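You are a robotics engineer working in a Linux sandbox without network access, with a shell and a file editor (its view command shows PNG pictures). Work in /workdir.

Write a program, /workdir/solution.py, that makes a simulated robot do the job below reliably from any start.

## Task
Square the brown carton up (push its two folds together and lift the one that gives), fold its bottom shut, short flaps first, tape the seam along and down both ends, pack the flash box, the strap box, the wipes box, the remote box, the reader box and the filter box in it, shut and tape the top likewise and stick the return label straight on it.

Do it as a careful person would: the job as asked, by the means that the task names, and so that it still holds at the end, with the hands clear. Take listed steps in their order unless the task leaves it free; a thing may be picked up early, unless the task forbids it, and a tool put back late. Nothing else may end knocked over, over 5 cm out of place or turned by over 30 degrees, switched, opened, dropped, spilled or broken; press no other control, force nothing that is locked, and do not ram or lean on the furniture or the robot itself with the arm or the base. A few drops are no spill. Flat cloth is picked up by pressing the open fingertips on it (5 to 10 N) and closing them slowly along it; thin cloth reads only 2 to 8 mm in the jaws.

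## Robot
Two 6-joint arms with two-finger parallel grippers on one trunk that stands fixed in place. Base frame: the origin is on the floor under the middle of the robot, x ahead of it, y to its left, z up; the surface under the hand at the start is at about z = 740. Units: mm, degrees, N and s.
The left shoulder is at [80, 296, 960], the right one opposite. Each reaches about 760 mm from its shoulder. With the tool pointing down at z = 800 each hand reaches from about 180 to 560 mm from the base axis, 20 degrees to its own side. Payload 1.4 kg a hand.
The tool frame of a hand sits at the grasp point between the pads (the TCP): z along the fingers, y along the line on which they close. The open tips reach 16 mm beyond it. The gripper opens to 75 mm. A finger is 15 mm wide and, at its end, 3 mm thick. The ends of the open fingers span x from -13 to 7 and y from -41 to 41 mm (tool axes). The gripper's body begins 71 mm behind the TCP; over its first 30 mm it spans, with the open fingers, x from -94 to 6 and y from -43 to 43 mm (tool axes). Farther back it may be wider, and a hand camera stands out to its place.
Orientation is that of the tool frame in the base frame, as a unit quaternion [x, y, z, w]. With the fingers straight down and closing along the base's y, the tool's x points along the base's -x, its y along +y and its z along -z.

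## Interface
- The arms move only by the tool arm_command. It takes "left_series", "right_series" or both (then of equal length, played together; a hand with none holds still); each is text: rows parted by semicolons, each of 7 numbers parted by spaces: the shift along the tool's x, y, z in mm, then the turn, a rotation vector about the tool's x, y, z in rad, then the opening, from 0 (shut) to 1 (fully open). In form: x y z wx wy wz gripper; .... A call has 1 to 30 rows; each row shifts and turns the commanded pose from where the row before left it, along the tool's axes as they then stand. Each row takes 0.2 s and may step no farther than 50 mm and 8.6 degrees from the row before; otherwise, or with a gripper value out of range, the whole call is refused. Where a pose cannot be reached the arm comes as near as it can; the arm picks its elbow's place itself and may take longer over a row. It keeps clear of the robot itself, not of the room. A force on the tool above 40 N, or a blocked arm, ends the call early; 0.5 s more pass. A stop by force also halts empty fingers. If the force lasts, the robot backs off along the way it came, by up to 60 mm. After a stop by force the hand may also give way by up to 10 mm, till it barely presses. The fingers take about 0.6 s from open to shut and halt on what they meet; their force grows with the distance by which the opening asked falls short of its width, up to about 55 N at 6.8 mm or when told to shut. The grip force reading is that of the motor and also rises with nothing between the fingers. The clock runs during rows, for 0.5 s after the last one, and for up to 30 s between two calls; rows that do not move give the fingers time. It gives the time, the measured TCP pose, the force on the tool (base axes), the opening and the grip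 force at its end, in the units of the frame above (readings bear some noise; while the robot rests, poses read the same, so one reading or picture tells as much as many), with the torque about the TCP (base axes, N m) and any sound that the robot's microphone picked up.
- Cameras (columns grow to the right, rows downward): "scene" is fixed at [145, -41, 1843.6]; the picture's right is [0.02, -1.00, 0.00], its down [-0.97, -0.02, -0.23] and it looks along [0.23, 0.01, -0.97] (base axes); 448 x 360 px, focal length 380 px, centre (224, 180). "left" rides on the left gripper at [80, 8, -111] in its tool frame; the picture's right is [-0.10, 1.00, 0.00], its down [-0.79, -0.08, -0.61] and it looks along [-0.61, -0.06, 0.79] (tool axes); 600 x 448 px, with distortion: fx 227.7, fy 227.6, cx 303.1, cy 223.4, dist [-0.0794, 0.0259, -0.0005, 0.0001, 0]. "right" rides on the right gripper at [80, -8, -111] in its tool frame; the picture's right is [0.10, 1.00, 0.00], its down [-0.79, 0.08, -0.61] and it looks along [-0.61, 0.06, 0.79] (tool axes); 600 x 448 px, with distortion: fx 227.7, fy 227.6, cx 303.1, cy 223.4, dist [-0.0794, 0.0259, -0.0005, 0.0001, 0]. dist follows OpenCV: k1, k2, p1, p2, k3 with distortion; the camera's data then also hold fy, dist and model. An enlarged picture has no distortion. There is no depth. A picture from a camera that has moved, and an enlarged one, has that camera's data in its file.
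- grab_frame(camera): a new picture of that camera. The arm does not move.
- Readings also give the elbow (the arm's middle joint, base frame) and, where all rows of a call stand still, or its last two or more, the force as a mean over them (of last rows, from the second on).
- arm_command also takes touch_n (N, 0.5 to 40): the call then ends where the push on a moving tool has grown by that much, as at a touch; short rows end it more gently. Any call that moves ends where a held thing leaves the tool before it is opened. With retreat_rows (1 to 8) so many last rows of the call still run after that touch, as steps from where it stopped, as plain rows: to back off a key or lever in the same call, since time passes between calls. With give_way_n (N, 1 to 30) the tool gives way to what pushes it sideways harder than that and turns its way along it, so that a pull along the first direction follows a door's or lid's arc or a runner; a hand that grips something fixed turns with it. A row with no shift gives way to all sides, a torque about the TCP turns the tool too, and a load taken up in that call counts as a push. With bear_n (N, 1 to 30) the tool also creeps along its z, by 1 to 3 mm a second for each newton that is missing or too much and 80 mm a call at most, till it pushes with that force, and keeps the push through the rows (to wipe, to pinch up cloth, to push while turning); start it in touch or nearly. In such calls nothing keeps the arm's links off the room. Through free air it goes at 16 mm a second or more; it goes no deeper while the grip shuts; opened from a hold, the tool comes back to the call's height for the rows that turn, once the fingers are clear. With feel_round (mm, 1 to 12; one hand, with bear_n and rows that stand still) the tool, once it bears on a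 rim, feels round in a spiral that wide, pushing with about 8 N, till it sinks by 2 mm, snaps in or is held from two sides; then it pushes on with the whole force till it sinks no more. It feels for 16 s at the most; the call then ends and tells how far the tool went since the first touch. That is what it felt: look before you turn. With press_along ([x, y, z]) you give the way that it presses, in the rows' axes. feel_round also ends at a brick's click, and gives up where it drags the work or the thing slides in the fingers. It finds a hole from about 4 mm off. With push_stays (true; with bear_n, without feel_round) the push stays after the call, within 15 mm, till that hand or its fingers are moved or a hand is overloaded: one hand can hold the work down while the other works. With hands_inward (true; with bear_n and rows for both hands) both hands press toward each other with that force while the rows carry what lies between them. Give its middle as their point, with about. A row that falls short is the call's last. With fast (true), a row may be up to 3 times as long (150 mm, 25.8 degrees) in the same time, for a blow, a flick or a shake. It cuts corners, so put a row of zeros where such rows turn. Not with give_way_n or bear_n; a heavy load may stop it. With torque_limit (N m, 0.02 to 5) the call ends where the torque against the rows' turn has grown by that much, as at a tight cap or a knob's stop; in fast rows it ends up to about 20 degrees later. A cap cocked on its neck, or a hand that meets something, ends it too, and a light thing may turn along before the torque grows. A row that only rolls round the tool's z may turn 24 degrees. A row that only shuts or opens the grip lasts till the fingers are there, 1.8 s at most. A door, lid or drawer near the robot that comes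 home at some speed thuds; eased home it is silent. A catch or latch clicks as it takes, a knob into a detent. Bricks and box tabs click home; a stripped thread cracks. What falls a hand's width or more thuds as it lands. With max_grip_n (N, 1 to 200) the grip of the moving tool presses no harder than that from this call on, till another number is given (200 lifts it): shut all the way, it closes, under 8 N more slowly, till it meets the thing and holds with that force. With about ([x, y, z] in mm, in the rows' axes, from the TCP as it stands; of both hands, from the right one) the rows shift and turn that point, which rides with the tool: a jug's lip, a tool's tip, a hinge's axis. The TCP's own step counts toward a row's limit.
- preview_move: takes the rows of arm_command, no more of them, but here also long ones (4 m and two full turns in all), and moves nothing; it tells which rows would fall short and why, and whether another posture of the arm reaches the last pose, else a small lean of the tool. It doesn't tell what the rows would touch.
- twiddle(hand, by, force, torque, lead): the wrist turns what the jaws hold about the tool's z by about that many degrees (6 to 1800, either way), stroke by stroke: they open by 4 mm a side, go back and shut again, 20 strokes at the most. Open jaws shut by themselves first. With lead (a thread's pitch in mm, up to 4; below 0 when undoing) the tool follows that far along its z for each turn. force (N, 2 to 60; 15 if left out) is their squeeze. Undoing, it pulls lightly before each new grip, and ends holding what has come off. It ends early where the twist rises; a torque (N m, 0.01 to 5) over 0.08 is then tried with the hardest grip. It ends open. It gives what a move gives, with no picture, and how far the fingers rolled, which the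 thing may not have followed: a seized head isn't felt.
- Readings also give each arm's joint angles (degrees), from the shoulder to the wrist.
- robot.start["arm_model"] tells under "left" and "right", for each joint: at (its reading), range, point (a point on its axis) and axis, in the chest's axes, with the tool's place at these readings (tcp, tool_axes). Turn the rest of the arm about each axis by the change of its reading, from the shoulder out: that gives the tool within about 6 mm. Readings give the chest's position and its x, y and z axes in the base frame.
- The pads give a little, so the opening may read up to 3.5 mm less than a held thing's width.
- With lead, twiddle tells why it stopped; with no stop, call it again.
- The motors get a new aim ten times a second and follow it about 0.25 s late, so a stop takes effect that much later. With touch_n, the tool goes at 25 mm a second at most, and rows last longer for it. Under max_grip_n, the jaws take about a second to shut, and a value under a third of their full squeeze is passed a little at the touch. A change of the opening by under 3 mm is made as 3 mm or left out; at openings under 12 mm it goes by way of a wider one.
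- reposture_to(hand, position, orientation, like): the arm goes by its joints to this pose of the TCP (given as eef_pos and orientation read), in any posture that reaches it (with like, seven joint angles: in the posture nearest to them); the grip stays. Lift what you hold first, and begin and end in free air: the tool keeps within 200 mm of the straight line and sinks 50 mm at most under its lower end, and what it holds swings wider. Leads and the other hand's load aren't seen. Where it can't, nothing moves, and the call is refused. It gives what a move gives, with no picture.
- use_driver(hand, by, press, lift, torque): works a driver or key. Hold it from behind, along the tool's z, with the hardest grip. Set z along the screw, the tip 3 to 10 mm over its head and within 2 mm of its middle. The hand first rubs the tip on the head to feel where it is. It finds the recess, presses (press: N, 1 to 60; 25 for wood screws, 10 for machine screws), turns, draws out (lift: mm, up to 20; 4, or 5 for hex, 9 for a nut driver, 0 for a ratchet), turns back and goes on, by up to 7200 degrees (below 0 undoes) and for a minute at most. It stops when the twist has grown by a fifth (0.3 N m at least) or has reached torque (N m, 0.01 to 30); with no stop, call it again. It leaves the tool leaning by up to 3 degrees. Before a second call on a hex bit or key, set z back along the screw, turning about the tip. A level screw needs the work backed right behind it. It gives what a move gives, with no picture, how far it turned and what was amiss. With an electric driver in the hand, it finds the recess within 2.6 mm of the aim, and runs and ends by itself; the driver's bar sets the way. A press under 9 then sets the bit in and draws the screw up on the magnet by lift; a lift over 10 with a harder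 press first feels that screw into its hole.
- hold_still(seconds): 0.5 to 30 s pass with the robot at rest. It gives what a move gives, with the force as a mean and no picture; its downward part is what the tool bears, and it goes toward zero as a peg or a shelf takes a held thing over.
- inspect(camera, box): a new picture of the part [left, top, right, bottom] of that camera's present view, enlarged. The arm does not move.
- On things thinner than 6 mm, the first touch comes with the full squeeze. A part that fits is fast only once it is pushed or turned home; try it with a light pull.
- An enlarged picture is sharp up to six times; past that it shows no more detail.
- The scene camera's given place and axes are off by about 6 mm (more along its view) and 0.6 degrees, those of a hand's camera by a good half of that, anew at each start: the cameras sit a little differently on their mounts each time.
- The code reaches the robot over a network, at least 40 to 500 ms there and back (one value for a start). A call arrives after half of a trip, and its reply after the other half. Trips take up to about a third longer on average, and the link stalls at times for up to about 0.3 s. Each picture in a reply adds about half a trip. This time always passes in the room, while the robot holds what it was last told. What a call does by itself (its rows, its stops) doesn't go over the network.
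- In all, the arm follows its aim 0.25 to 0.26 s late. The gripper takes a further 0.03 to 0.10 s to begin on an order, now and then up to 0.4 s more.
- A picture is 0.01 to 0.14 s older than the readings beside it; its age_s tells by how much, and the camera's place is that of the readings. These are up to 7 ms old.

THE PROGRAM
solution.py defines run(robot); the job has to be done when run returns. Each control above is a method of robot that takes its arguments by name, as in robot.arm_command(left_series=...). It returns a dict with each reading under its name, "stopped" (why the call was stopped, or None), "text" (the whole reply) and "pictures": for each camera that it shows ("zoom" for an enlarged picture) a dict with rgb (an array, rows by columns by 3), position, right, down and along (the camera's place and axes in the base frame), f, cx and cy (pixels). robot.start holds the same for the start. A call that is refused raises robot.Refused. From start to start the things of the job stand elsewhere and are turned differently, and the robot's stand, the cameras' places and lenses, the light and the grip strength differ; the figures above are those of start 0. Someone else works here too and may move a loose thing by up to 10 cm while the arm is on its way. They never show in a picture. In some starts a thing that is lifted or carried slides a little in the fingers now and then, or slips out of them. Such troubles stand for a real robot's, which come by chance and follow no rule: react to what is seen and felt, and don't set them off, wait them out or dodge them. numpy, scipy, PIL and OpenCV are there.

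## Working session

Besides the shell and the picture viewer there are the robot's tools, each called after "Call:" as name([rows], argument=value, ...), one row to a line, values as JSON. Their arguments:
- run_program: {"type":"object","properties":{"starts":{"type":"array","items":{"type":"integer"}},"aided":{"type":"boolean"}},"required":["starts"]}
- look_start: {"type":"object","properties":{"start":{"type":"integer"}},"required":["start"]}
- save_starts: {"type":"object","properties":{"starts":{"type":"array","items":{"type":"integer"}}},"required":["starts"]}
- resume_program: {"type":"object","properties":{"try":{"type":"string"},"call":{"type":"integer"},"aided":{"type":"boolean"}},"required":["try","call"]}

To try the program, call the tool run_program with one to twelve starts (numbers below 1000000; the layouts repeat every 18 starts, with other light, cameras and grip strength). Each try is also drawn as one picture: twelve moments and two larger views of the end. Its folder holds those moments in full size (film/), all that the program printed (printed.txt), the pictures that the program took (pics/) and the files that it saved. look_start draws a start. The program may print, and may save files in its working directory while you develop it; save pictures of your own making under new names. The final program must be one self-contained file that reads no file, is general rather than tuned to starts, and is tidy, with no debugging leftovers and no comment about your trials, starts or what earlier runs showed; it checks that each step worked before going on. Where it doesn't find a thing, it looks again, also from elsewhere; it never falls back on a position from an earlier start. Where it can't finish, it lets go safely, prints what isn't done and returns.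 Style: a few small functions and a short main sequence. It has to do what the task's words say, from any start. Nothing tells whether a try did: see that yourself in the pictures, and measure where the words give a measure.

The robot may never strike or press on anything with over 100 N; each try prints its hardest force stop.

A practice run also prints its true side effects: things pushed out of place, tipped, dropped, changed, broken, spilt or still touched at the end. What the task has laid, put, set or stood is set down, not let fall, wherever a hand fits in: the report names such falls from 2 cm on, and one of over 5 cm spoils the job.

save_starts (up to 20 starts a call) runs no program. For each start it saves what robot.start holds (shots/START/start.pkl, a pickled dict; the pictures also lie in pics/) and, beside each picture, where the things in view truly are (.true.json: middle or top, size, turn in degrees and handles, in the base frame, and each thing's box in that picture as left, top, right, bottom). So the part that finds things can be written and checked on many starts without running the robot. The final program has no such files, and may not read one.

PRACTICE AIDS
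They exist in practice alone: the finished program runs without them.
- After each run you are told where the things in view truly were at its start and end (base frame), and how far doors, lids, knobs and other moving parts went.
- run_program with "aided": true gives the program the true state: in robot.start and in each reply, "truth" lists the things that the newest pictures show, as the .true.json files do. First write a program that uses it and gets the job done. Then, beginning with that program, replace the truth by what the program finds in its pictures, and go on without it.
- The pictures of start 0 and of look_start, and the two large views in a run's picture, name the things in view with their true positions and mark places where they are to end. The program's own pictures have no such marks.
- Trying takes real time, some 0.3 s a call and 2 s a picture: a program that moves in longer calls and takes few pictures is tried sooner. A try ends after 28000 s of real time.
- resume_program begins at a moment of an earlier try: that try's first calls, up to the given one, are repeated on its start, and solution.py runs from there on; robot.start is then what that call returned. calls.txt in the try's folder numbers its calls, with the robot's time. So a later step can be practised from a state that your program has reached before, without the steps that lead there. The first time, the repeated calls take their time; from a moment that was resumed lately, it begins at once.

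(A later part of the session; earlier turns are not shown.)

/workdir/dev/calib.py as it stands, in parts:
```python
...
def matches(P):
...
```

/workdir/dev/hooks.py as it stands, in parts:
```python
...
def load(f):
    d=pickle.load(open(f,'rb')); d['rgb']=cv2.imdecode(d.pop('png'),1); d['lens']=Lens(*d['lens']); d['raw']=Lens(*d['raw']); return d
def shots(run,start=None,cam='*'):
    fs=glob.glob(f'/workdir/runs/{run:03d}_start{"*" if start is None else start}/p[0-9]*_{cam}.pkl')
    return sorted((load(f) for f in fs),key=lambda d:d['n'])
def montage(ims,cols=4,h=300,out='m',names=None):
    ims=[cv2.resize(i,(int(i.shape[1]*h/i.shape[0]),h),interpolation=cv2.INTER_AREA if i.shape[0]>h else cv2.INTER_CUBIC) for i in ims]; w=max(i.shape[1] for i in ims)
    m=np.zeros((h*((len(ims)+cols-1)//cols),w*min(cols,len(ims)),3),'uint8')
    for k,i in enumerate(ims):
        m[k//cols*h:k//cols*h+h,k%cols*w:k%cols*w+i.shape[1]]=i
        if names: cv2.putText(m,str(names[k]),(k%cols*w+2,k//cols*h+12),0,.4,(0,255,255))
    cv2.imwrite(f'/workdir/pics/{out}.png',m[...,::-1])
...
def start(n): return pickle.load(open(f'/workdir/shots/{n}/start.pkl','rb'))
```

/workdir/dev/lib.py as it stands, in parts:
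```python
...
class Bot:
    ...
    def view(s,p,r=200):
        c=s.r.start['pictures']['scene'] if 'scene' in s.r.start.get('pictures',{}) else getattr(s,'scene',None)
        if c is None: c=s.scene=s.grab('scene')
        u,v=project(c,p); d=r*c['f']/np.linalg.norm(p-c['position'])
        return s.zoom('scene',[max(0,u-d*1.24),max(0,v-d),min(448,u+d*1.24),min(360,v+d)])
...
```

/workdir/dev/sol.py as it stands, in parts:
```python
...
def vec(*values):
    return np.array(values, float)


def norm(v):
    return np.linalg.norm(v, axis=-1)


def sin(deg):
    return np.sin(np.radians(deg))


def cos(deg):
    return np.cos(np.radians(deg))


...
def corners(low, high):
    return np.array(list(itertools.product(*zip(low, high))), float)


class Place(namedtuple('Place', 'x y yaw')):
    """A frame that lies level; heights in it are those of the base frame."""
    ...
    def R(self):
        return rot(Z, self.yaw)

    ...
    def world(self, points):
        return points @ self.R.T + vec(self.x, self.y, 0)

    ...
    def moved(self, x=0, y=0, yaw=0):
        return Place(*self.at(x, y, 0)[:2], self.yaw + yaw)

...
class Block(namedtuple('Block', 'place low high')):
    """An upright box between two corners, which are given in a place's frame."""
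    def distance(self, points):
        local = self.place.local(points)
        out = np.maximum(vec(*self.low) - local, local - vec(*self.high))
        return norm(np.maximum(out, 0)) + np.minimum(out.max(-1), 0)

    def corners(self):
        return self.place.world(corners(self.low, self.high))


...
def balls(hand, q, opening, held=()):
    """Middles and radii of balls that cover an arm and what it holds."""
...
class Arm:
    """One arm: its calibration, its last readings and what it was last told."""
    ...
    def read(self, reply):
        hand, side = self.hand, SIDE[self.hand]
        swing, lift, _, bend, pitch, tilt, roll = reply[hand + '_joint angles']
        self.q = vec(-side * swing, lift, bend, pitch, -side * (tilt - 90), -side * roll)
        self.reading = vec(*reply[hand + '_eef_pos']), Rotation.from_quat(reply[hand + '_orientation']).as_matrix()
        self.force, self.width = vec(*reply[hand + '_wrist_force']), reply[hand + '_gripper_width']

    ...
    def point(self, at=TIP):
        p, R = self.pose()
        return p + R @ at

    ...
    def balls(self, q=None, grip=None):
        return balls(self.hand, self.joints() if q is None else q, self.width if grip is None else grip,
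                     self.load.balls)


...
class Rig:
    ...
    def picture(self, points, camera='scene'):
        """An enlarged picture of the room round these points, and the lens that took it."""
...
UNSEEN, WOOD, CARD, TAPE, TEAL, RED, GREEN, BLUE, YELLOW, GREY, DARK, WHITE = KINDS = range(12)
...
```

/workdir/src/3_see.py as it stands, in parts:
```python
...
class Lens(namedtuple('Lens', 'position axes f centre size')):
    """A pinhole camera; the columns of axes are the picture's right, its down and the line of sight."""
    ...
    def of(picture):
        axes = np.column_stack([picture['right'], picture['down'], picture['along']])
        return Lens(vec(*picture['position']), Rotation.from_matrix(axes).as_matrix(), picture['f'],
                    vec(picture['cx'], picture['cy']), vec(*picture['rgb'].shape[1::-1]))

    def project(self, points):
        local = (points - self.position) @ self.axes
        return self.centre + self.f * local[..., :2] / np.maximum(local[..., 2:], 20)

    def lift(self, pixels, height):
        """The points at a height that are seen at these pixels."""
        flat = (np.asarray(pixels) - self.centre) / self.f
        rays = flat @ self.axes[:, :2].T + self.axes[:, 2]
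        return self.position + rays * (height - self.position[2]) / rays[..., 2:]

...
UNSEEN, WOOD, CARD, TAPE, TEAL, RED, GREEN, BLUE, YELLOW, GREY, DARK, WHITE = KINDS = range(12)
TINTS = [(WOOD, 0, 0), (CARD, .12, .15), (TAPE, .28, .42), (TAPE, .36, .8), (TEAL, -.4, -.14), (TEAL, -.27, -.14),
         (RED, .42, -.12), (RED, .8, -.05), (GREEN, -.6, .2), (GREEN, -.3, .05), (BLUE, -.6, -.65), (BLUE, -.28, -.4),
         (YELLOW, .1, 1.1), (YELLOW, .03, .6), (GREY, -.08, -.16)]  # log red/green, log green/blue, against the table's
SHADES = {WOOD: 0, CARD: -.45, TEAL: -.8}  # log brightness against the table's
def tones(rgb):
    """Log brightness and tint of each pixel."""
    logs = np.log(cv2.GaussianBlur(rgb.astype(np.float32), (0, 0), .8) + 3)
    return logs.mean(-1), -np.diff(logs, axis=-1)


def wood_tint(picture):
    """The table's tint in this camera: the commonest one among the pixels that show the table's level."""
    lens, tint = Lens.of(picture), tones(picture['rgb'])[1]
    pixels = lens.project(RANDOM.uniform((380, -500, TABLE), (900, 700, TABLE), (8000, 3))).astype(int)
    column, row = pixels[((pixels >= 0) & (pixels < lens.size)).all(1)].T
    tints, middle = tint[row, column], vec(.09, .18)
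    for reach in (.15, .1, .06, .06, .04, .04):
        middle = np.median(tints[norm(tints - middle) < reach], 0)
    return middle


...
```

View /workdir/pics/m.png

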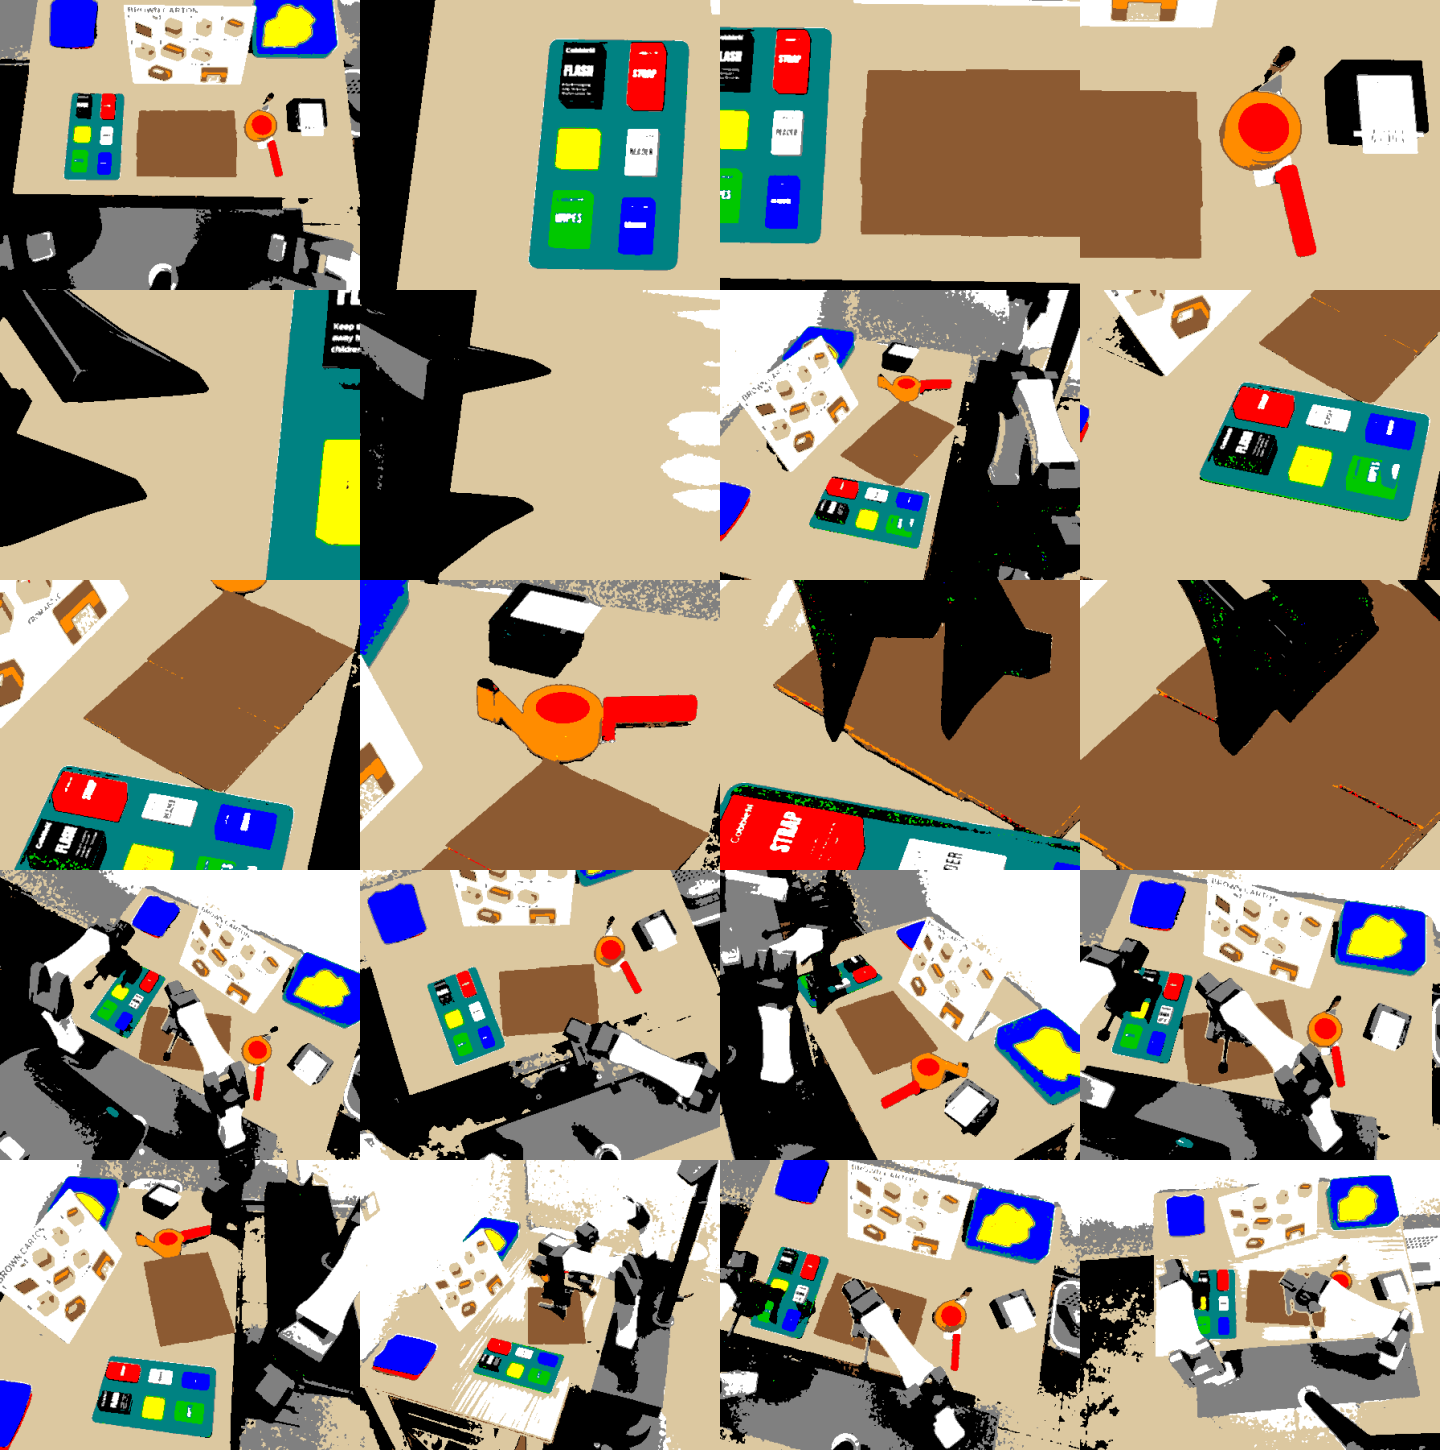

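```bash
cd /workdir/dev; cat > t.py <<'E'
from hooks import *
np.set_printoptions(precision=2)
ims=[]
for n in (30,33,16):
    p=start(n)['pictures']['scene']; w=wood_tint(p); l,t=tones(p['rgb']); t=t-w; print(n,w)
    ims+=[p['rgb'],np.clip(np.stack([t[...,0]*600+128,t[...,1]*400+128,l*0],-1),0,255).astype('uint8'),start(n)['pictures']['right']['rgb']]
montage(ims,3,340)
E
python3 t.py
```

```text
30 [0.09 0.21]
33 [0.07 0.16]
16 [0.13 0.2 ]
```

View /workdir/pics/m.png

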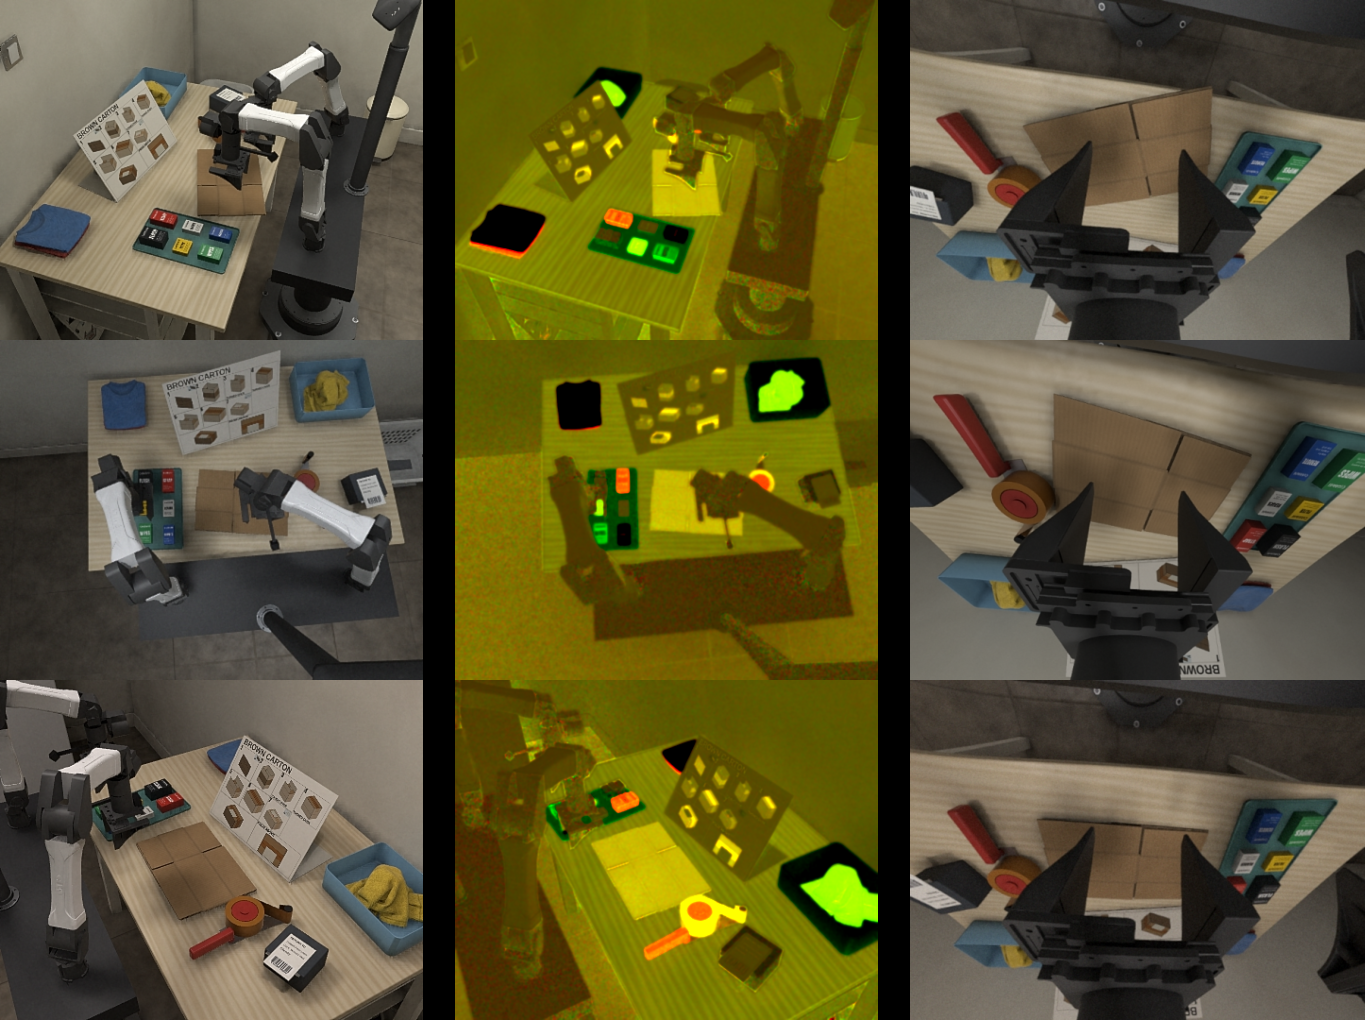

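Call:
save_starts(starts=[36,37,38,39,40,41,42,43,44,45,46,47,48,49,50,51,52,53,54,55])

```text
shots/36: start.pkl, pics/000_scene.true.json, pics/000_right.true.json, pics/000_left.true.json
shots/37: start.pkl, pics/000_scene.true.json, pics/000_right.true.json, pics/000_left.true.json
shots/38: start.pkl, pics/000_scene.true.json, pics/000_right.true.json, pics/000_left.true.json
shots/39: start.pkl, pics/000_scene.true.json, pics/000_right.true.json, pics/000_left.true.json
shots/40: start.pkl, pics/000_scene.true.json, pics/000_right.true.json, pics/000_left.true.json
shots/41: start.pkl, pics/000_scene.true.json, pics/000_right.true.json, pics/000_left.true.json
shots/42: start.pkl, pics/000_scene.true.json, pics/000_right.true.json, pics/000_left.true.json
shots/43: start.pkl, pics/000_scene.true.json, pics/000_right.true.json, pics/000_left.true.json
shots/44: start.pkl, pics/000_scene.true.json, pics/000_right.true.json, pics/000_left.true.json
shots/45: start.pkl, pics/000_scene.true.json, pics/000_right.true.json, pics/000_left.true.json
shots/46: start.pkl, pics/000_scene.true.json, pics/000_right.true.json, pics/000_left.true.json
shots/47: start.pkl, pics/000_scene.true.json, pics/000_right.true.json, pics/000_left.true.json
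shots/48: start.pkl, pics/000_scene.true.json, pics/000_right.true.json, pics/000_left.true.json
shots/49: start.pkl, pics/000_scene.true.json, pics/000_right.true.json, pics/000_left.true.json
shots/50: start.pkl, pics/000_scene.true.json, pics/000_right.true.json, pics/000_left.true.json
shots/51: start.pkl, pics/000_scene.true.json, pics/000_right.true.json, pics/000_left.true.json
shots/52: start.pkl, pics/000_scene.true.json, pics/000_right.true.json, pics/000_left.true.json
shots/53: start.pkl, pics/000_scene.true.json, pics/000_right.true.json, pics/000_left.true.json
shots/54: start.pkl, pics/000_scene.true.json, pics/000_right.true.json, pics/000_left.true.json
shots/55: start.pkl, pics/000_scene.true.json, pics/000_right.true.json, pics/000_left.true.json
```

```bash
cd /workdir; python3 - <<'E'
import json,glob
seen={}
for n in range(56):
    for f in glob.glob(f'/workdir/shots/{n}/pics/*.true.json'):
        for t in json.load(open(f))['things']:
            if 'brown' not in t['name'] and not t['name'].endswith('box'): seen.setdefault(t['name'],{}).setdefault(n,t)
for k,v in seen.items():
    print(k,len(v))
    for n in list(v)[:3]: print('   ',n,{a:b for a,b in v[n].items() if a not in('name','box')})
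E
python3 - <<'E'
import re
s=open('/workdir/src/3_see.py').read()
s=s[:s.index('def wood_tint')]+'''def table_pixels(lens):
    """Rows and columns of pixels that show the table, or what lies on it."""
    pixels = lens.project(corners((380, -450, TABLE), (800, 600, TABLE)))
    mask = np.zeros(lens.size[::-1].astype(int), np.uint8)
    return cv2.fillConvexPoly(mask, cv2.convexHull(pixels.astype(np.int32)), 1) > 0


def wood_tint(picture):
    """The table's tint in a camera: the commonest one round that of pale wood."""
    tints, middle = tones(picture['rgb'])[1][table_pixels(Lens.of(picture))], vec(.09, .18)
    for reach in (.15, .1, .06, .06, .04, .04):
        middle = np.median(tints[norm(tints - middle) < reach], 0)
    return middle


def sort_pixels(rgb, lens, wood):
    """The kind of stuff that each pixel shows."""
    light, tint = tones(rgb)
    known = np.array(TINTS, np.float32)
    kinds = known[norm(tint[..., None, :] - (known[:, 1:] + wood)).argmin(-1), 0].astype(np.uint8)
    for region in (table_pixels(lens), True):
        levels = np.concatenate([light[region & (kinds == kind)] - shade for kind, shade in SHADES.items()])
        if len(levels) > 10000:
            break
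    light = light - np.percentile(levels if len(levels) else light, 65)
    kinds[(kinds == GREY) & (light > -.3)] = WHITE
    kinds[np.isin(kinds, (GREY, WOOD)) & (light < -.8) | (kinds == TEAL) & (light < -1.5)] = DARK
    return kinds


def paint(own, also=(), either=()):
    """What each kind of pixel counts for a part that covers it."""
    worth = np.full(len(KINDS), -1.)
    worth[[UNSEEN, *either]], worth[list(also)], worth[list(own)] = 0, .4, 1
    return worth


class View(namedtuple('View', 'lens kinds')):
    """A sorted picture. A shape is a list of convex parts (points, paint), of which the later ones hide the earlier."""

    def drawn(self, shape):
        canvas = np.zeros_like(self.kinds)
        for number, (points, _) in enumerate(shape, 1):
            outline = cv2.convexHull((16 * self.lens.project(points) - 8).astype(np.int32))
            cv2.fillConvexPoly(canvas, outline, number, shift=4)
        return canvas

    def areas(self, shape):
        """The area, in square mm, of each kind of stuff that each part covers."""
        bins = [len(shape) + 1, len(KINDS)]
        counts = cv2.calcHist([self.drawn(shape), self.kinds], [0, 1], None, bins, [0, bins[0], 0, bins[1]])[1:]
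        return counts * ((shape[0][0].mean(0) - self.lens.position) @ self.lens.axes[:, 2] / self.lens.f) ** 2

    def score(self, shape):
        return (self.areas(shape) * [worth for _, worth in shape]).sum()

    def match(self, shape):
        """How well the visible part of a shape agrees with the picture, from -1 to 1."""
        return self.score(shape) / (self.areas(shape)[:, 1:].sum() + 20)

    def blobs(self, kinds, height, least):
        """Where the patches of these kinds lie that are larger than least, if they are at this height."""
        _, _, stats, middles = cv2.connectedComponentsWithStats(np.isin(self.kinds, kinds).astype(np.uint8))
        points = self.lens.lift(middles[1:] + .5, height)
        areas = stats[1:, cv2.CC_STAT_AREA] * (norm(points - self.lens.position) / self.lens.f) ** 2
        return [points[k] for k in np.argsort(-areas) if areas[k] > least and REGION.distance(points[k]) < 0][:6]


REGION = Block(ORIGIN, (160, -800, 0), (720, 800, 2000))


def climb(worth, start, steps, halvings=4):
    """Seeks the numbers for which worth is greatest, by steps that grow ever shorter."""
    x, moves = vec(*start), np.diag(vec(*steps))
    best = worth(x)
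    for _ in range(halvings + 1):
        for _ in range(12):
            before = x
            for move in (*moves, *-moves, None):
                trial = x + (x - before if move is None else move)
                if (value := worth(trial)) > best:
                    x, best = trial, value
            if x is before:
                break
        moves = moves / 2
    return x


def fit(views, model, start, steps, halvings=4, spread=np.inf):
    """The model's numbers that agree best with the views; spread tells how far they should stray from start."""
    def worth(x):
        shape = model(*x)
        return sum(view.score(shape) for view in views) - 30 * (((x - start) / spread) ** 2).sum()

    return climb(worth, start, steps, halvings)
'''
open('/workdir/src/3_see.py','w').write(s)
E
```

```text
return label 56
    0 {'centre': [474.0, -510.0, 815.0], 'size': [76.0, 114.0, 0.0], 'yaw': -90.0, 'tilt': 0, 'foot_top_z': [814.0, 816.0]}
    1 {'centre': [478.0, -452.0, 815.0], 'size': [76.0, 114.0, 0.0], 'yaw': -93.0, 'tilt': 0, 'foot_top_z': [814.0, 816.0]}
    2 {'centre': [491.0, -486.0, 815.0], 'size': [76.0, 114.0, 0.0], 'yaw': -99.0, 'tilt': 0, 'foot_top_z': [814.0, 816.0]}
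loan tray 36
    0 {'centre': [425.0, 270.0, 746.0], 'size': [200.0, 330.0, 12.0], 'yaw': -90.0, 'tilt': 0, 'foot_top_z': [740.0, 752.0]}
    1 {'centre': [397.0, 374.0, 746.0], 'size': [200.0, 330.0, 12.0], 'yaw': -94.0, 'tilt': 0, 'foot_top_z': [740.0, 752.0]}
    2 {'centre': [405.0, 314.0, 746.0], 'size': [200.0, 330.0, 12.0], 'yaw': -89.0, 'tilt': 0, 'foot_top_z': [740.0, 752.0]}
red tape gun 9
    3 {'centre': [525.0, -155.0, 769.0], 'size': [307.0, 125.0, 58.0], 'yaw': 10.0, 'tilt': 0, 'foot_top_z': [740.0, 798.0], 'handles': [[436.0, -188.0, 769.0]]}
    10 {'centre': [501.0, -142.0, 769.0], 'size': [307.0, 125.0, 58.0], 'yaw': 24.0, 'tilt': 0, 'foot_top_z': [740.0, 798.0], 'handles': [[423.0, -196.0, 769.0]]}
    11 {'centre': [514.0, -129.0, 769.0], 'size': [307.0, 125.0, 58.0], 'yaw': 7.0, 'tilt': 0, 'foot_top_z': [740.0, 798.0], 'handles': [[424.0, -158.0, 769.0]]}
```

```bash
cd /workdir; cat > src/4_things.py <<'E'


# ---------------------------------------------------------------- the things of the job

NEUTRAL = GREY, DARK, WHITE
Box = namedtuple('Box', 'name length width height kinds')
BOXES = [Box('flash', 88, 52, 40, (DARK, GREY)), Box('strap', 90, 44, 32, (RED,)), Box('wipes', 76, 48, 28, (GREEN,)),
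         Box('remote', 74, 40, 26, (BLUE,)), Box('reader', 66, 42, 22, (WHITE, GREY)), Box('filter', 54, 54, 20, (YELLOW,))]
BROWN = paint([CARD, TAPE], [], [RED, GREEN, BLUE, YELLOW, DARK])
ROLLER = vec(238.5, -33.5, 0)  # in the gun's frame: x from the handle to the head, z across


def drum(x, y, radius, half):
    turn = np.arange(0, 360, 18)
    return np.array([(x + radius * cos(a), y + radius * sin(a), z) for a in turn for z in (-half, half)])


GUN = [(drum(238.5, -33.5, 11.5, 27), paint([DARK, GREY], [TAPE, CARD])),
       (corners((-57, -11, -17), (73, 11, 17)), paint([RED])), (drum(131, 26, 54, 24), paint([TAPE, RED], [CARD]))]
TRAY = [(np.vstack([drum(x, y, 15, 6) for x in (-150, 150) for y in (-85, 85)]) + 746 * Z,
         paint([TEAL], [RED, GREEN, BLUE, YELLOW, *NEUTRAL]))]
FLAT = [(corners((-127, -260, 742), (127, 110, 750)), BROWN)]
FEEDER = [(corners((-40, -60, 740), (85, 60, 812)), paint([DARK, GREY], [TEAL], [WHITE])),
          (corners((-57, -38, 815), (57, 38, 815)), paint([WHITE], [GREY], [DARK]))]
LEAFLET = [(np.array([(x, y, z) for x, z in ((0, 742), (200, 1000)) for y in (-220, 220)]), paint([WHITE, GREY], [], [CARD, TAPE, DARK]))]


def placed(shape, x, y, yaw, z=0):
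    return [(Place(x, y, yaw).world(points) + z * Z, worth) for points, worth in shape]
E
tools/build; cd dev; cat >> hooks.py <<'E'
def view(d,st): return View(d['lens'],sort_pixels(d['rgb'],d['lens'],wood_tint(start(st)['pictures'][d['cam']])))
def draw(rgb,lens,shape,k=2):
    im=cv2.resize(rgb,None,fx=k,fy=k,interpolation=cv2.INTER_CUBIC)
    for p,_ in shape: cv2.polylines(im,[cv2.convexHull((lens.project(p)*16*k-8).astype(np.int32))],True,(0,255,255),1,cv2.LINE_AA,4)
    return im
E
cat > t.py <<'E'
from hooks import *
D={st:shots(90,st,'scene') for st in(0,2)}
for st in D: print({k:v for k,v in D[st][-1]['truth'].items() if k in('carton leaflet','label feeder','red tape gun')})
V={st:[view(d,st) for d in D[st][:5]] for st in D}
ims=[]
def joint(name,make,dims,places,idx):
    n=len(dims)
    def worth(x): return sum(V[st][idx].score(placed(make(*x[:n]),*x[n+3*k:n+3*k+3])) for k,st in enumerate(D))
    x=vec(*dims,*places)
    x=climb(lambda p:worth(np.r_[dims,p]),places,[8,8,4]*2); x=np.r_[dims,x]
    for _ in range(3): x=climb(worth,x,[4]*n+[4,4,2]*2)
    print(name,x)
    for k,st in enumerate(D): sh=placed(make(*x[:n]),*x[n+3*k:n+3*k+3]); ims.append(draw(D[st][idx]['rgb'],V[st][idx].lens,sh)); print(V[st][idx].match(sh))
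joint('gun',lambda f0,f1,u,n,R,h,rf,ru,rh:[(drum(rf,ru,11.5,rh)+769*Z,GUN[0][1]),(corners((f0,-u,769-n),(f1,u,769+n)),GUN[1][1]),(drum(131,26,R,h)+769*Z,GUN[2][1])],(-57,73,11,17,54,24,238.5,-33.5,27),(335,-388,10,350,-350,10),3)
joint('feeder',lambda a,b,w,t:[(corners((a,-w,740),(b,w,t)),FEEDER[0][1]),FEEDER[1]],(-40,85,60,812),(474,-510,0,491,-486,-9),3)
joint('leaflet',lambda d,h,w:[(np.array([(x,y,z) for x,z in((0,742),(d,h)) for y in(-w,w)]),LEAFLET[0][1])],(200,1000,220),(620,-70,0,620,0,0),4)
montage(ims,3,400)
E
time python3 t.py
```

```text
{'carton leaflet': {'name': 'carton leaflet', 'centre': [730.0, -70.0, 873.0], 'size': [420.0, 193.0, 265.0], 'yaw': -90.0, 'tilt': 0, 'foot_top_z': [740.0, 1005.0], 'n': 162}, 'red tape gun': {'name': 'red tape gun', 'centre': [425.0, -355.0, 769.0], 'size': [307.0, 125.0, 58.0], 'yaw': 10.0, 'tilt': 0, 'foot_top_z': [740.0, 798.0], 'handles': [[336.0, -388.0, 769.0]], 'n': 162}, 'label feeder': {'name': 'label feeder', 'centre': [500.0, -510.0, 777.0], 'size': [120.0, 118.0, 75.0], 'yaw': -90.0, 'tilt': 0, 'foot_top_z': [740.0, 815.0], 'n': 162}}
{'carton leaflet': {'name': 'carton leaflet', 'centre': [745.0, 9.0, 873.0], 'size': [420.0, 193.0, 265.0], 'yaw': -105.0, 'tilt': 0, 'foot_top_z': [740.0, 1005.0], 'n': 144}, 'red tape gun': {'name': 'red tape gun', 'centre': [402.0, -302.0, 769.0], 'size': [307.0, 125.0, 58.0], 'yaw': 17.0, 'tilt': 0, 'foot_top_z': [740.0, 798.0], 'handles': [[317.0, -346.0, 769.0]], 'n': 159}, 'label feeder': {'name': 'label feeder', 'centre': [517.0, -490.0, 777.0], 'size': [120.0, 118.0, 75.0], 'yaw': -99.0, 'tilt': 0, 'foot_top_z': [740.0, 815.0], 'n': 159}}
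gun [ -57.    69.8    9.2   15.    53.8   25.2  234.2  -32.5   27.2  351.2 -377.5   10.6  328.  -325.    16.5]
0.9114430406986742
0.930076802690031
feeder [ -24.    84.    59.   811.   490.5 -498.     1.   503.  -466.    -9. ]
0.9631199811114517
0.9819124945045116
leaflet [626.5 995.2 224.8 650.2 -58.5   0.5 716.  -38.2 -31. ]
0.4184692286985209
0.6386678473208504
real	0m5.172s
user	0m4.854s
sys	0m0.252s
```

View /workdir/pics/m.png

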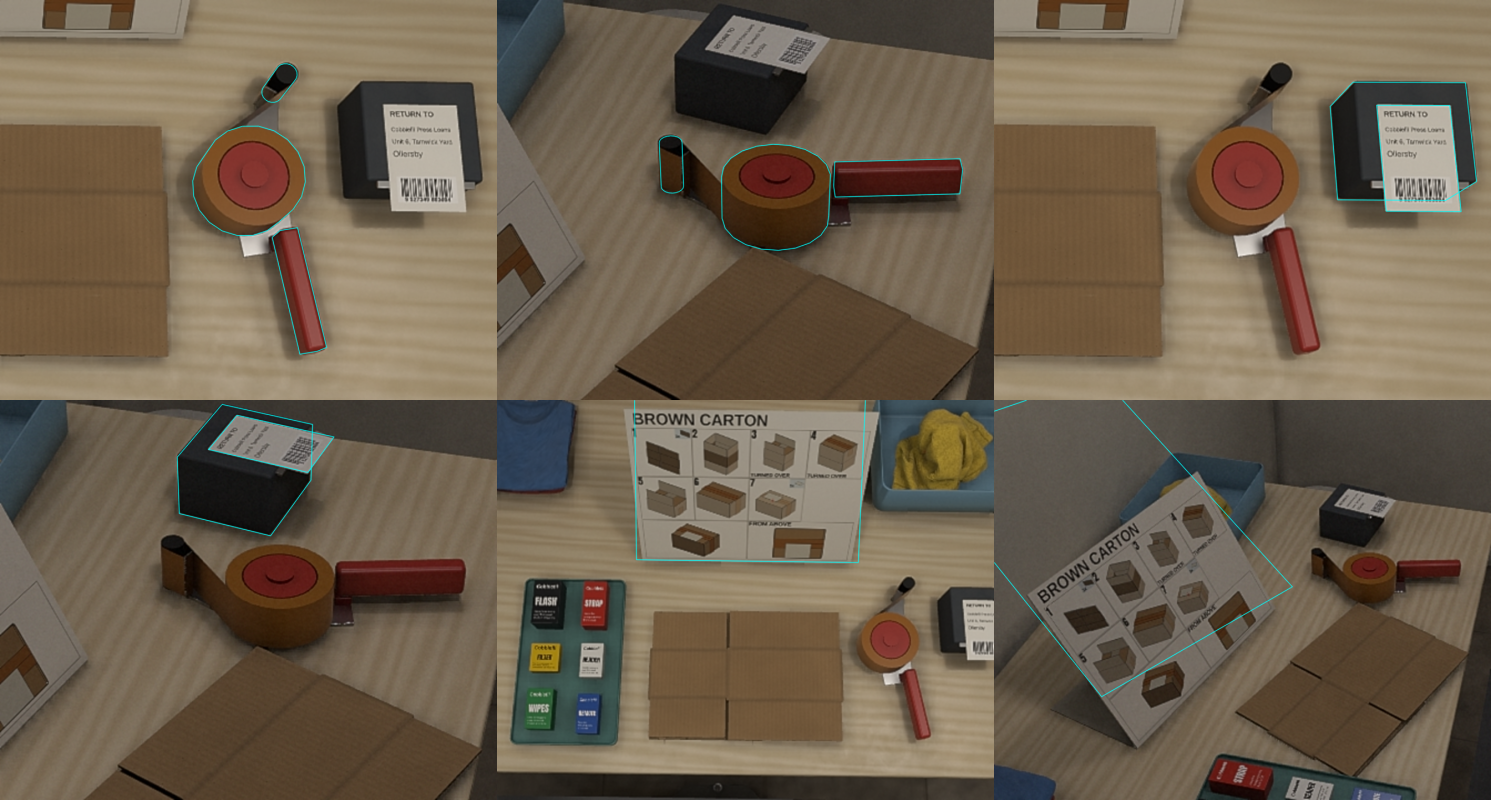

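```bash
cd /workdir; python3 - <<'E'
s=open('/workdir/src/4_things.py').read()
s=s.replace("drum(238.5, -33.5, 11.5, 27)","drum(235, -32.5, 11.5, 27)").replace("corners((-57, -11, -17), (73, 11, 17))","corners((-57, -9.5, -15), (70, 9.5, 15))").replace("drum(131, 26, 54, 24)","drum(131, 26, 54, 25)")
s=s.replace("corners((-40, -60, 740), (85, 60, 812))","corners((-24, -59, 740), (84, 59, 811))")
s=s.replace("((0, 742), (200, 1000)) for y in (-220, 220)","((0, 742), (134, 1005)) for y in (-210, 210)")
s+='''

def search(view, shape, starts, steps=(16, 16, 8)):
    """The best place for a shape that is found from any of these starts, and how well it matches."""
    def model(*x):
        return placed(shape, *x)

    tries = [fit([view], model, start, steps, 1) for start in sorted(starts, key=lambda x: -view.score(model(*x)))[:3]]
    x = fit([view], model, max(tries, key=lambda x: view.score(model(*x))), vec(*steps) / 4, 3)
    return Place(*x), view.match(model(*x))


def about(points, yaws, offset=(0, 0)):
    """Starts for a search that put the shape's point offset on each of these points."""
    return [Place(*point[:2], yaw).moved(*-vec(*offset)) for point in points for yaw in yaws]
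'''
open('/workdir/src/4_things.py','w').write(s)
s=open('/workdir/src/3_see.py').read()
s=s.replace('''def paint(own''','''def blank(kinds, lens, middles, radii):
    """Marks as unseen what may be one of these balls."""
    cover = np.zeros_like(kinds)
    for middle, radius in zip(middles, radii):
        depth = (middle - lens.position) @ lens.axes[:, 2]
        if depth > radius:
            cv2.circle(cover, lens.project(middle).astype(int).tolist(), int(lens.f * (radius + 12) / depth), 1, -1)
    kinds[(cover > 0) & np.isin(kinds, (GREY, DARK, WHITE))] = UNSEEN
    return kinds


def paint(own''')
open('/workdir/src/3_see.py','w').write(s)
E
tools/build; cd dev; cat > lay2.py <<'E'
from hooks import *
import json
ims=[]; out={}
for n in map(int,sys.argv[1:]):
    s=start(n); p=s['pictures']['scene']; L=Lens.of(p); k=sort_pixels(p['rgb'],L,wood_tint(p))
    for h in HANDS: blank(k,L,*Arm(h,s).balls())
    v=View(L,k); ys=range(-40,41,20); R={}
    R['tray']=search(v,TRAY,about(v.blobs([TEAL],746,2000),ys)),TRAY
    R['flat']=search(v,FLAT,about(v.blobs([CARD],746,3000),ys,(0,-75))),FLAT
    g=placed(GUN,0,0,0,769); R['gun']=search(v,g,about(v.blobs([TAPE],790,500),range(-180,180,20),(131,26))),g
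    R['feeder']=search(v,FEEDER,about(v.blobs([WHITE],815,1500),range(-60,61,20))),FEEDER
    R['leaflet']=search(v,LEAFLET,[(x,y,a) for x in range(560,860,50) for y in range(-200,260,50) for a in(-20,0,20)]),LEAFLET
    TOP=[(corners((0,-700,740),(300,700,740)),paint([WOOD,CARD,TAPE,TEAL,RED,GREEN,BLUE,YELLOW],[],[WHITE]))]
    R['table']=search(v,TOP,[(x,y,0) for x in range(200,400,40) for y in range(-100,260,50)]),TOP
    print(n,' '.join('%s(%d %d %d|%.1f)'%(k[:3],*a[0],a[1]) for k,(a,_) in R.items()))
    ims.append(draw(p['rgb'],L,[q for (pl,_),sh in R.values() for q in placed(sh,*pl)],1)); out[n]={k:tuple(a[0]) for k,(a,_) in R.items()}
montage(ims,5,250,names=sys.argv[1:]); pickle.dump(out,open('lay.pk','wb'))
E
time python3 lay2.py $(seq 0 17)
```

```text
0 tra(435 283 1|0.7) fla(413 14 0|0.7) gun(352 -377 11|0.8) fee(489 -498 0|0.9) lea(660 -59 1|0.6) tab(221 -117 0|0.9)
1 tra(396 373 -2|0.6) fla(296 101 36|0.7) gun(285 -231 5|0.8) fee(475 -450 -4|0.9) lea(1080 -54 15|1.0) tab(183 110 0|0.8)
2 tra(413 324 1|0.7) fla(432 80 -21|0.9) gun(740 -174 116|-0.6) fee(231 -776 56|0.8) lea(1066 -363 -60|0.8) tab(452 -83 0|0.8)
3 tra(548 438 6|0.7) fla(502 207 0|1.0) gun(441 -188 10|0.8) fee(579 -310 0|0.9) lea(742 131 0|0.5) tab(476 215 -22|0.9)
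4 tra(499 277 4|0.7) fla(462 33 16|0.9) gun(434 -326 5|0.7) fee(559 -762 76|0.8) lea(1162 333 4|1.0) tab(541 28 -26|0.8)
5 tra(395 327 0|0.7) fla(322 79 20|0.8) gun(314 -335 15|0.9) fee(455 -476 -15|1.0) lea(1026 -186 4|1.0) tab(180 48 0|0.9)
6 tra(487 242 -3|0.7) fla(420 -16 -8|0.8) gun(397 -367 1|0.8) fee(549 -543 -2|0.9) lea(1049 96 -20|1.0) tab(472 -49 -29|0.9)
7 tra(433 425 14|0.7) fla(399 142 0|0.9) gun(363 -226 14|0.7) fee(673 -683 71|0.8) lea(853 132 -20|0.7) tab(500 178 -26|0.8)
8 tra(501 354 -2|0.7) fla(421 86 -7|0.9) gun(373 -291 12|0.6) fee(503 -475 0|0.9) lea(741 29 4|0.5) tab(532 74 -26|0.8)
9 tra(570 310 2|0.7) fla(546 66 -16|0.9) gun(495 -322 7|0.7) fee(611 -470 7|0.9) lea(848 16 -19|0.4) tab(536 62 -32|0.9)
10 tra(469 470 0|0.7) fla(407 171 20|0.9) gun(423 -192 22|0.8) fee(581 -348 -27|0.9) lea(749 137 -8|0.5) tab(490 218 -27|0.9)
11 tra(520 464 -1|0.7) fla(505 212 23|0.9) gun(412 -153 6|0.8) fee(611 -326 1|0.9) lea(816 174 -20|0.5) tab(361 43 0|0.9)
12 tra(481 321 0|0.7) fla(400 61 20|0.9) gun(415 -324 14|0.7) fee(562 -472 -21|0.9) lea(858 32 -16|0.5) tab(491 65 -28|0.9)
13 tra(394 371 0|0.7) fla(382 120 -2|0.8) gun(324 -278 8|0.7) fee(511 -464 35|0.9) lea(678 23 0|0.5) tab(460 78 -25|0.8)
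14 tra(536 325 0|0.6) fla(541 67 -4|0.9) gun(420 -319 10|0.8) fee(624 -481 8|0.9) lea(782 -40 12|0.5) tab(448 146 -13|0.8)
15 tra(389 367 -2|0.7) fla(400 101 -8|0.9) gun(449 -86 -108|0.7) fee(370 -452 10|0.9) lea(667 55 12|0.5) tab(192 108 0|0.8)
16 tra(475 366 5|0.6) fla(522 75 -1|1.0) gun(421 -311 6|0.9) fee(560 -467 19|0.9) lea(1122 290 41|1.0) tab(276 135 0|0.9)
17 tra(412 431 4|0.7) fla(361 165 -4|0.7) gun(329 -227 11|0.8) fee(407 -402 23|0.9) lea(652 102 7|0.5) tab(392 -18 28|0.9)
real	0m9.132s
user	0m9.091s
sys	0m0.217s
```

View /workdir/pics/m.png

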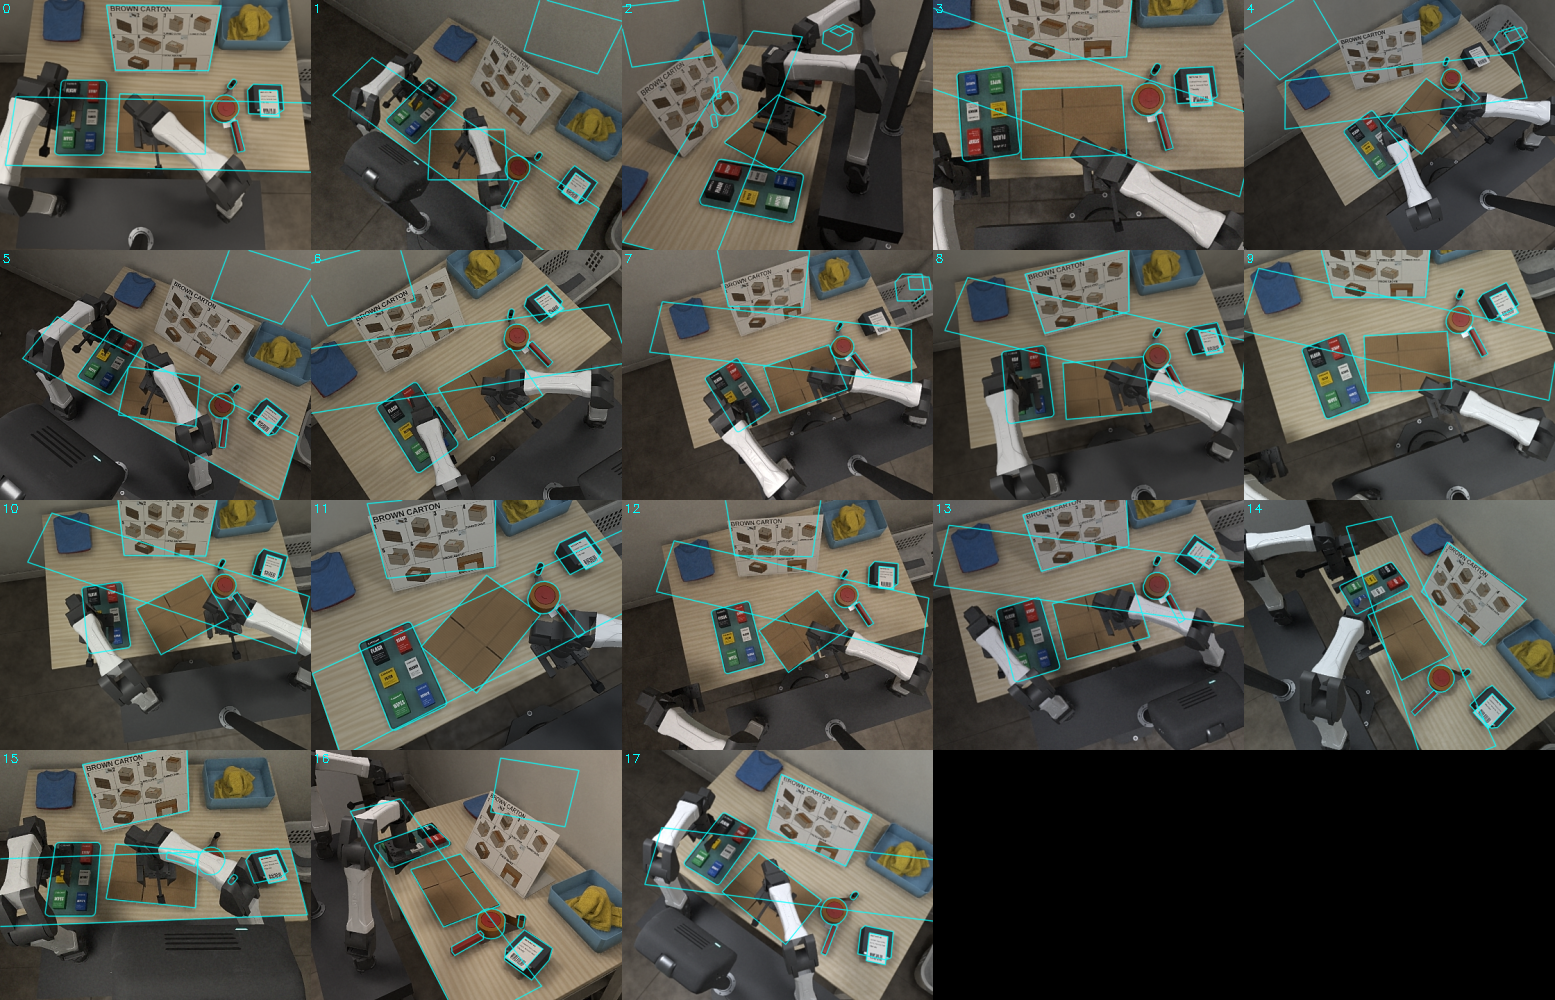

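```bash
cd /workdir/dev; cat > t.py <<'E'
from hooks import *
V=[]
for n in (0,1,4,7,9,13,30,33,17):
    s=start(n); p=s['pictures']['scene']; L=Lens.of(p); k=sort_pixels(p['rgb'],L,wood_tint(p))
    for h in HANDS: blank(k,L,*Arm(h,s).balls())
    v=View(L,k); P=paint([WOOD],[CARD,TAPE,TEAL,RED,GREEN,BLUE,YELLOW],[WHITE])
    m=lambda x,y,a,w,d: placed([(corners((0,-w,740),(d,w,740)),P)],x,y,a)
    x=fit([v],m,(280,60,0,700,700),(30,30,3,30,30)); print(n,x); V.append(draw(p['rgb'],L,m(*x),1))
montage(V,5,250)
E
python3 t.py
```

```text
0 [ 212.5   97.5   -2.6  767.5 2038.8]
1 [182.5  37.5   0.  625.  799.4]
4 [313.8 -37.5   0.2 617.5 820. ]
7 [251.9  95.6   0.4 611.9 818.1]
9 [ 360.6  -20.6    0.2  617.5 2001.2]
13 [ 201.2   24.4    0.4  621.2 1973.1]
30 [ 220.  -183.8   -4.1  829.4 1990. ]
33 [161.9  35.6   0.  619.4 821.9]
17 [ 197.5  114.4   -0.4  638.1 2006.9]
```

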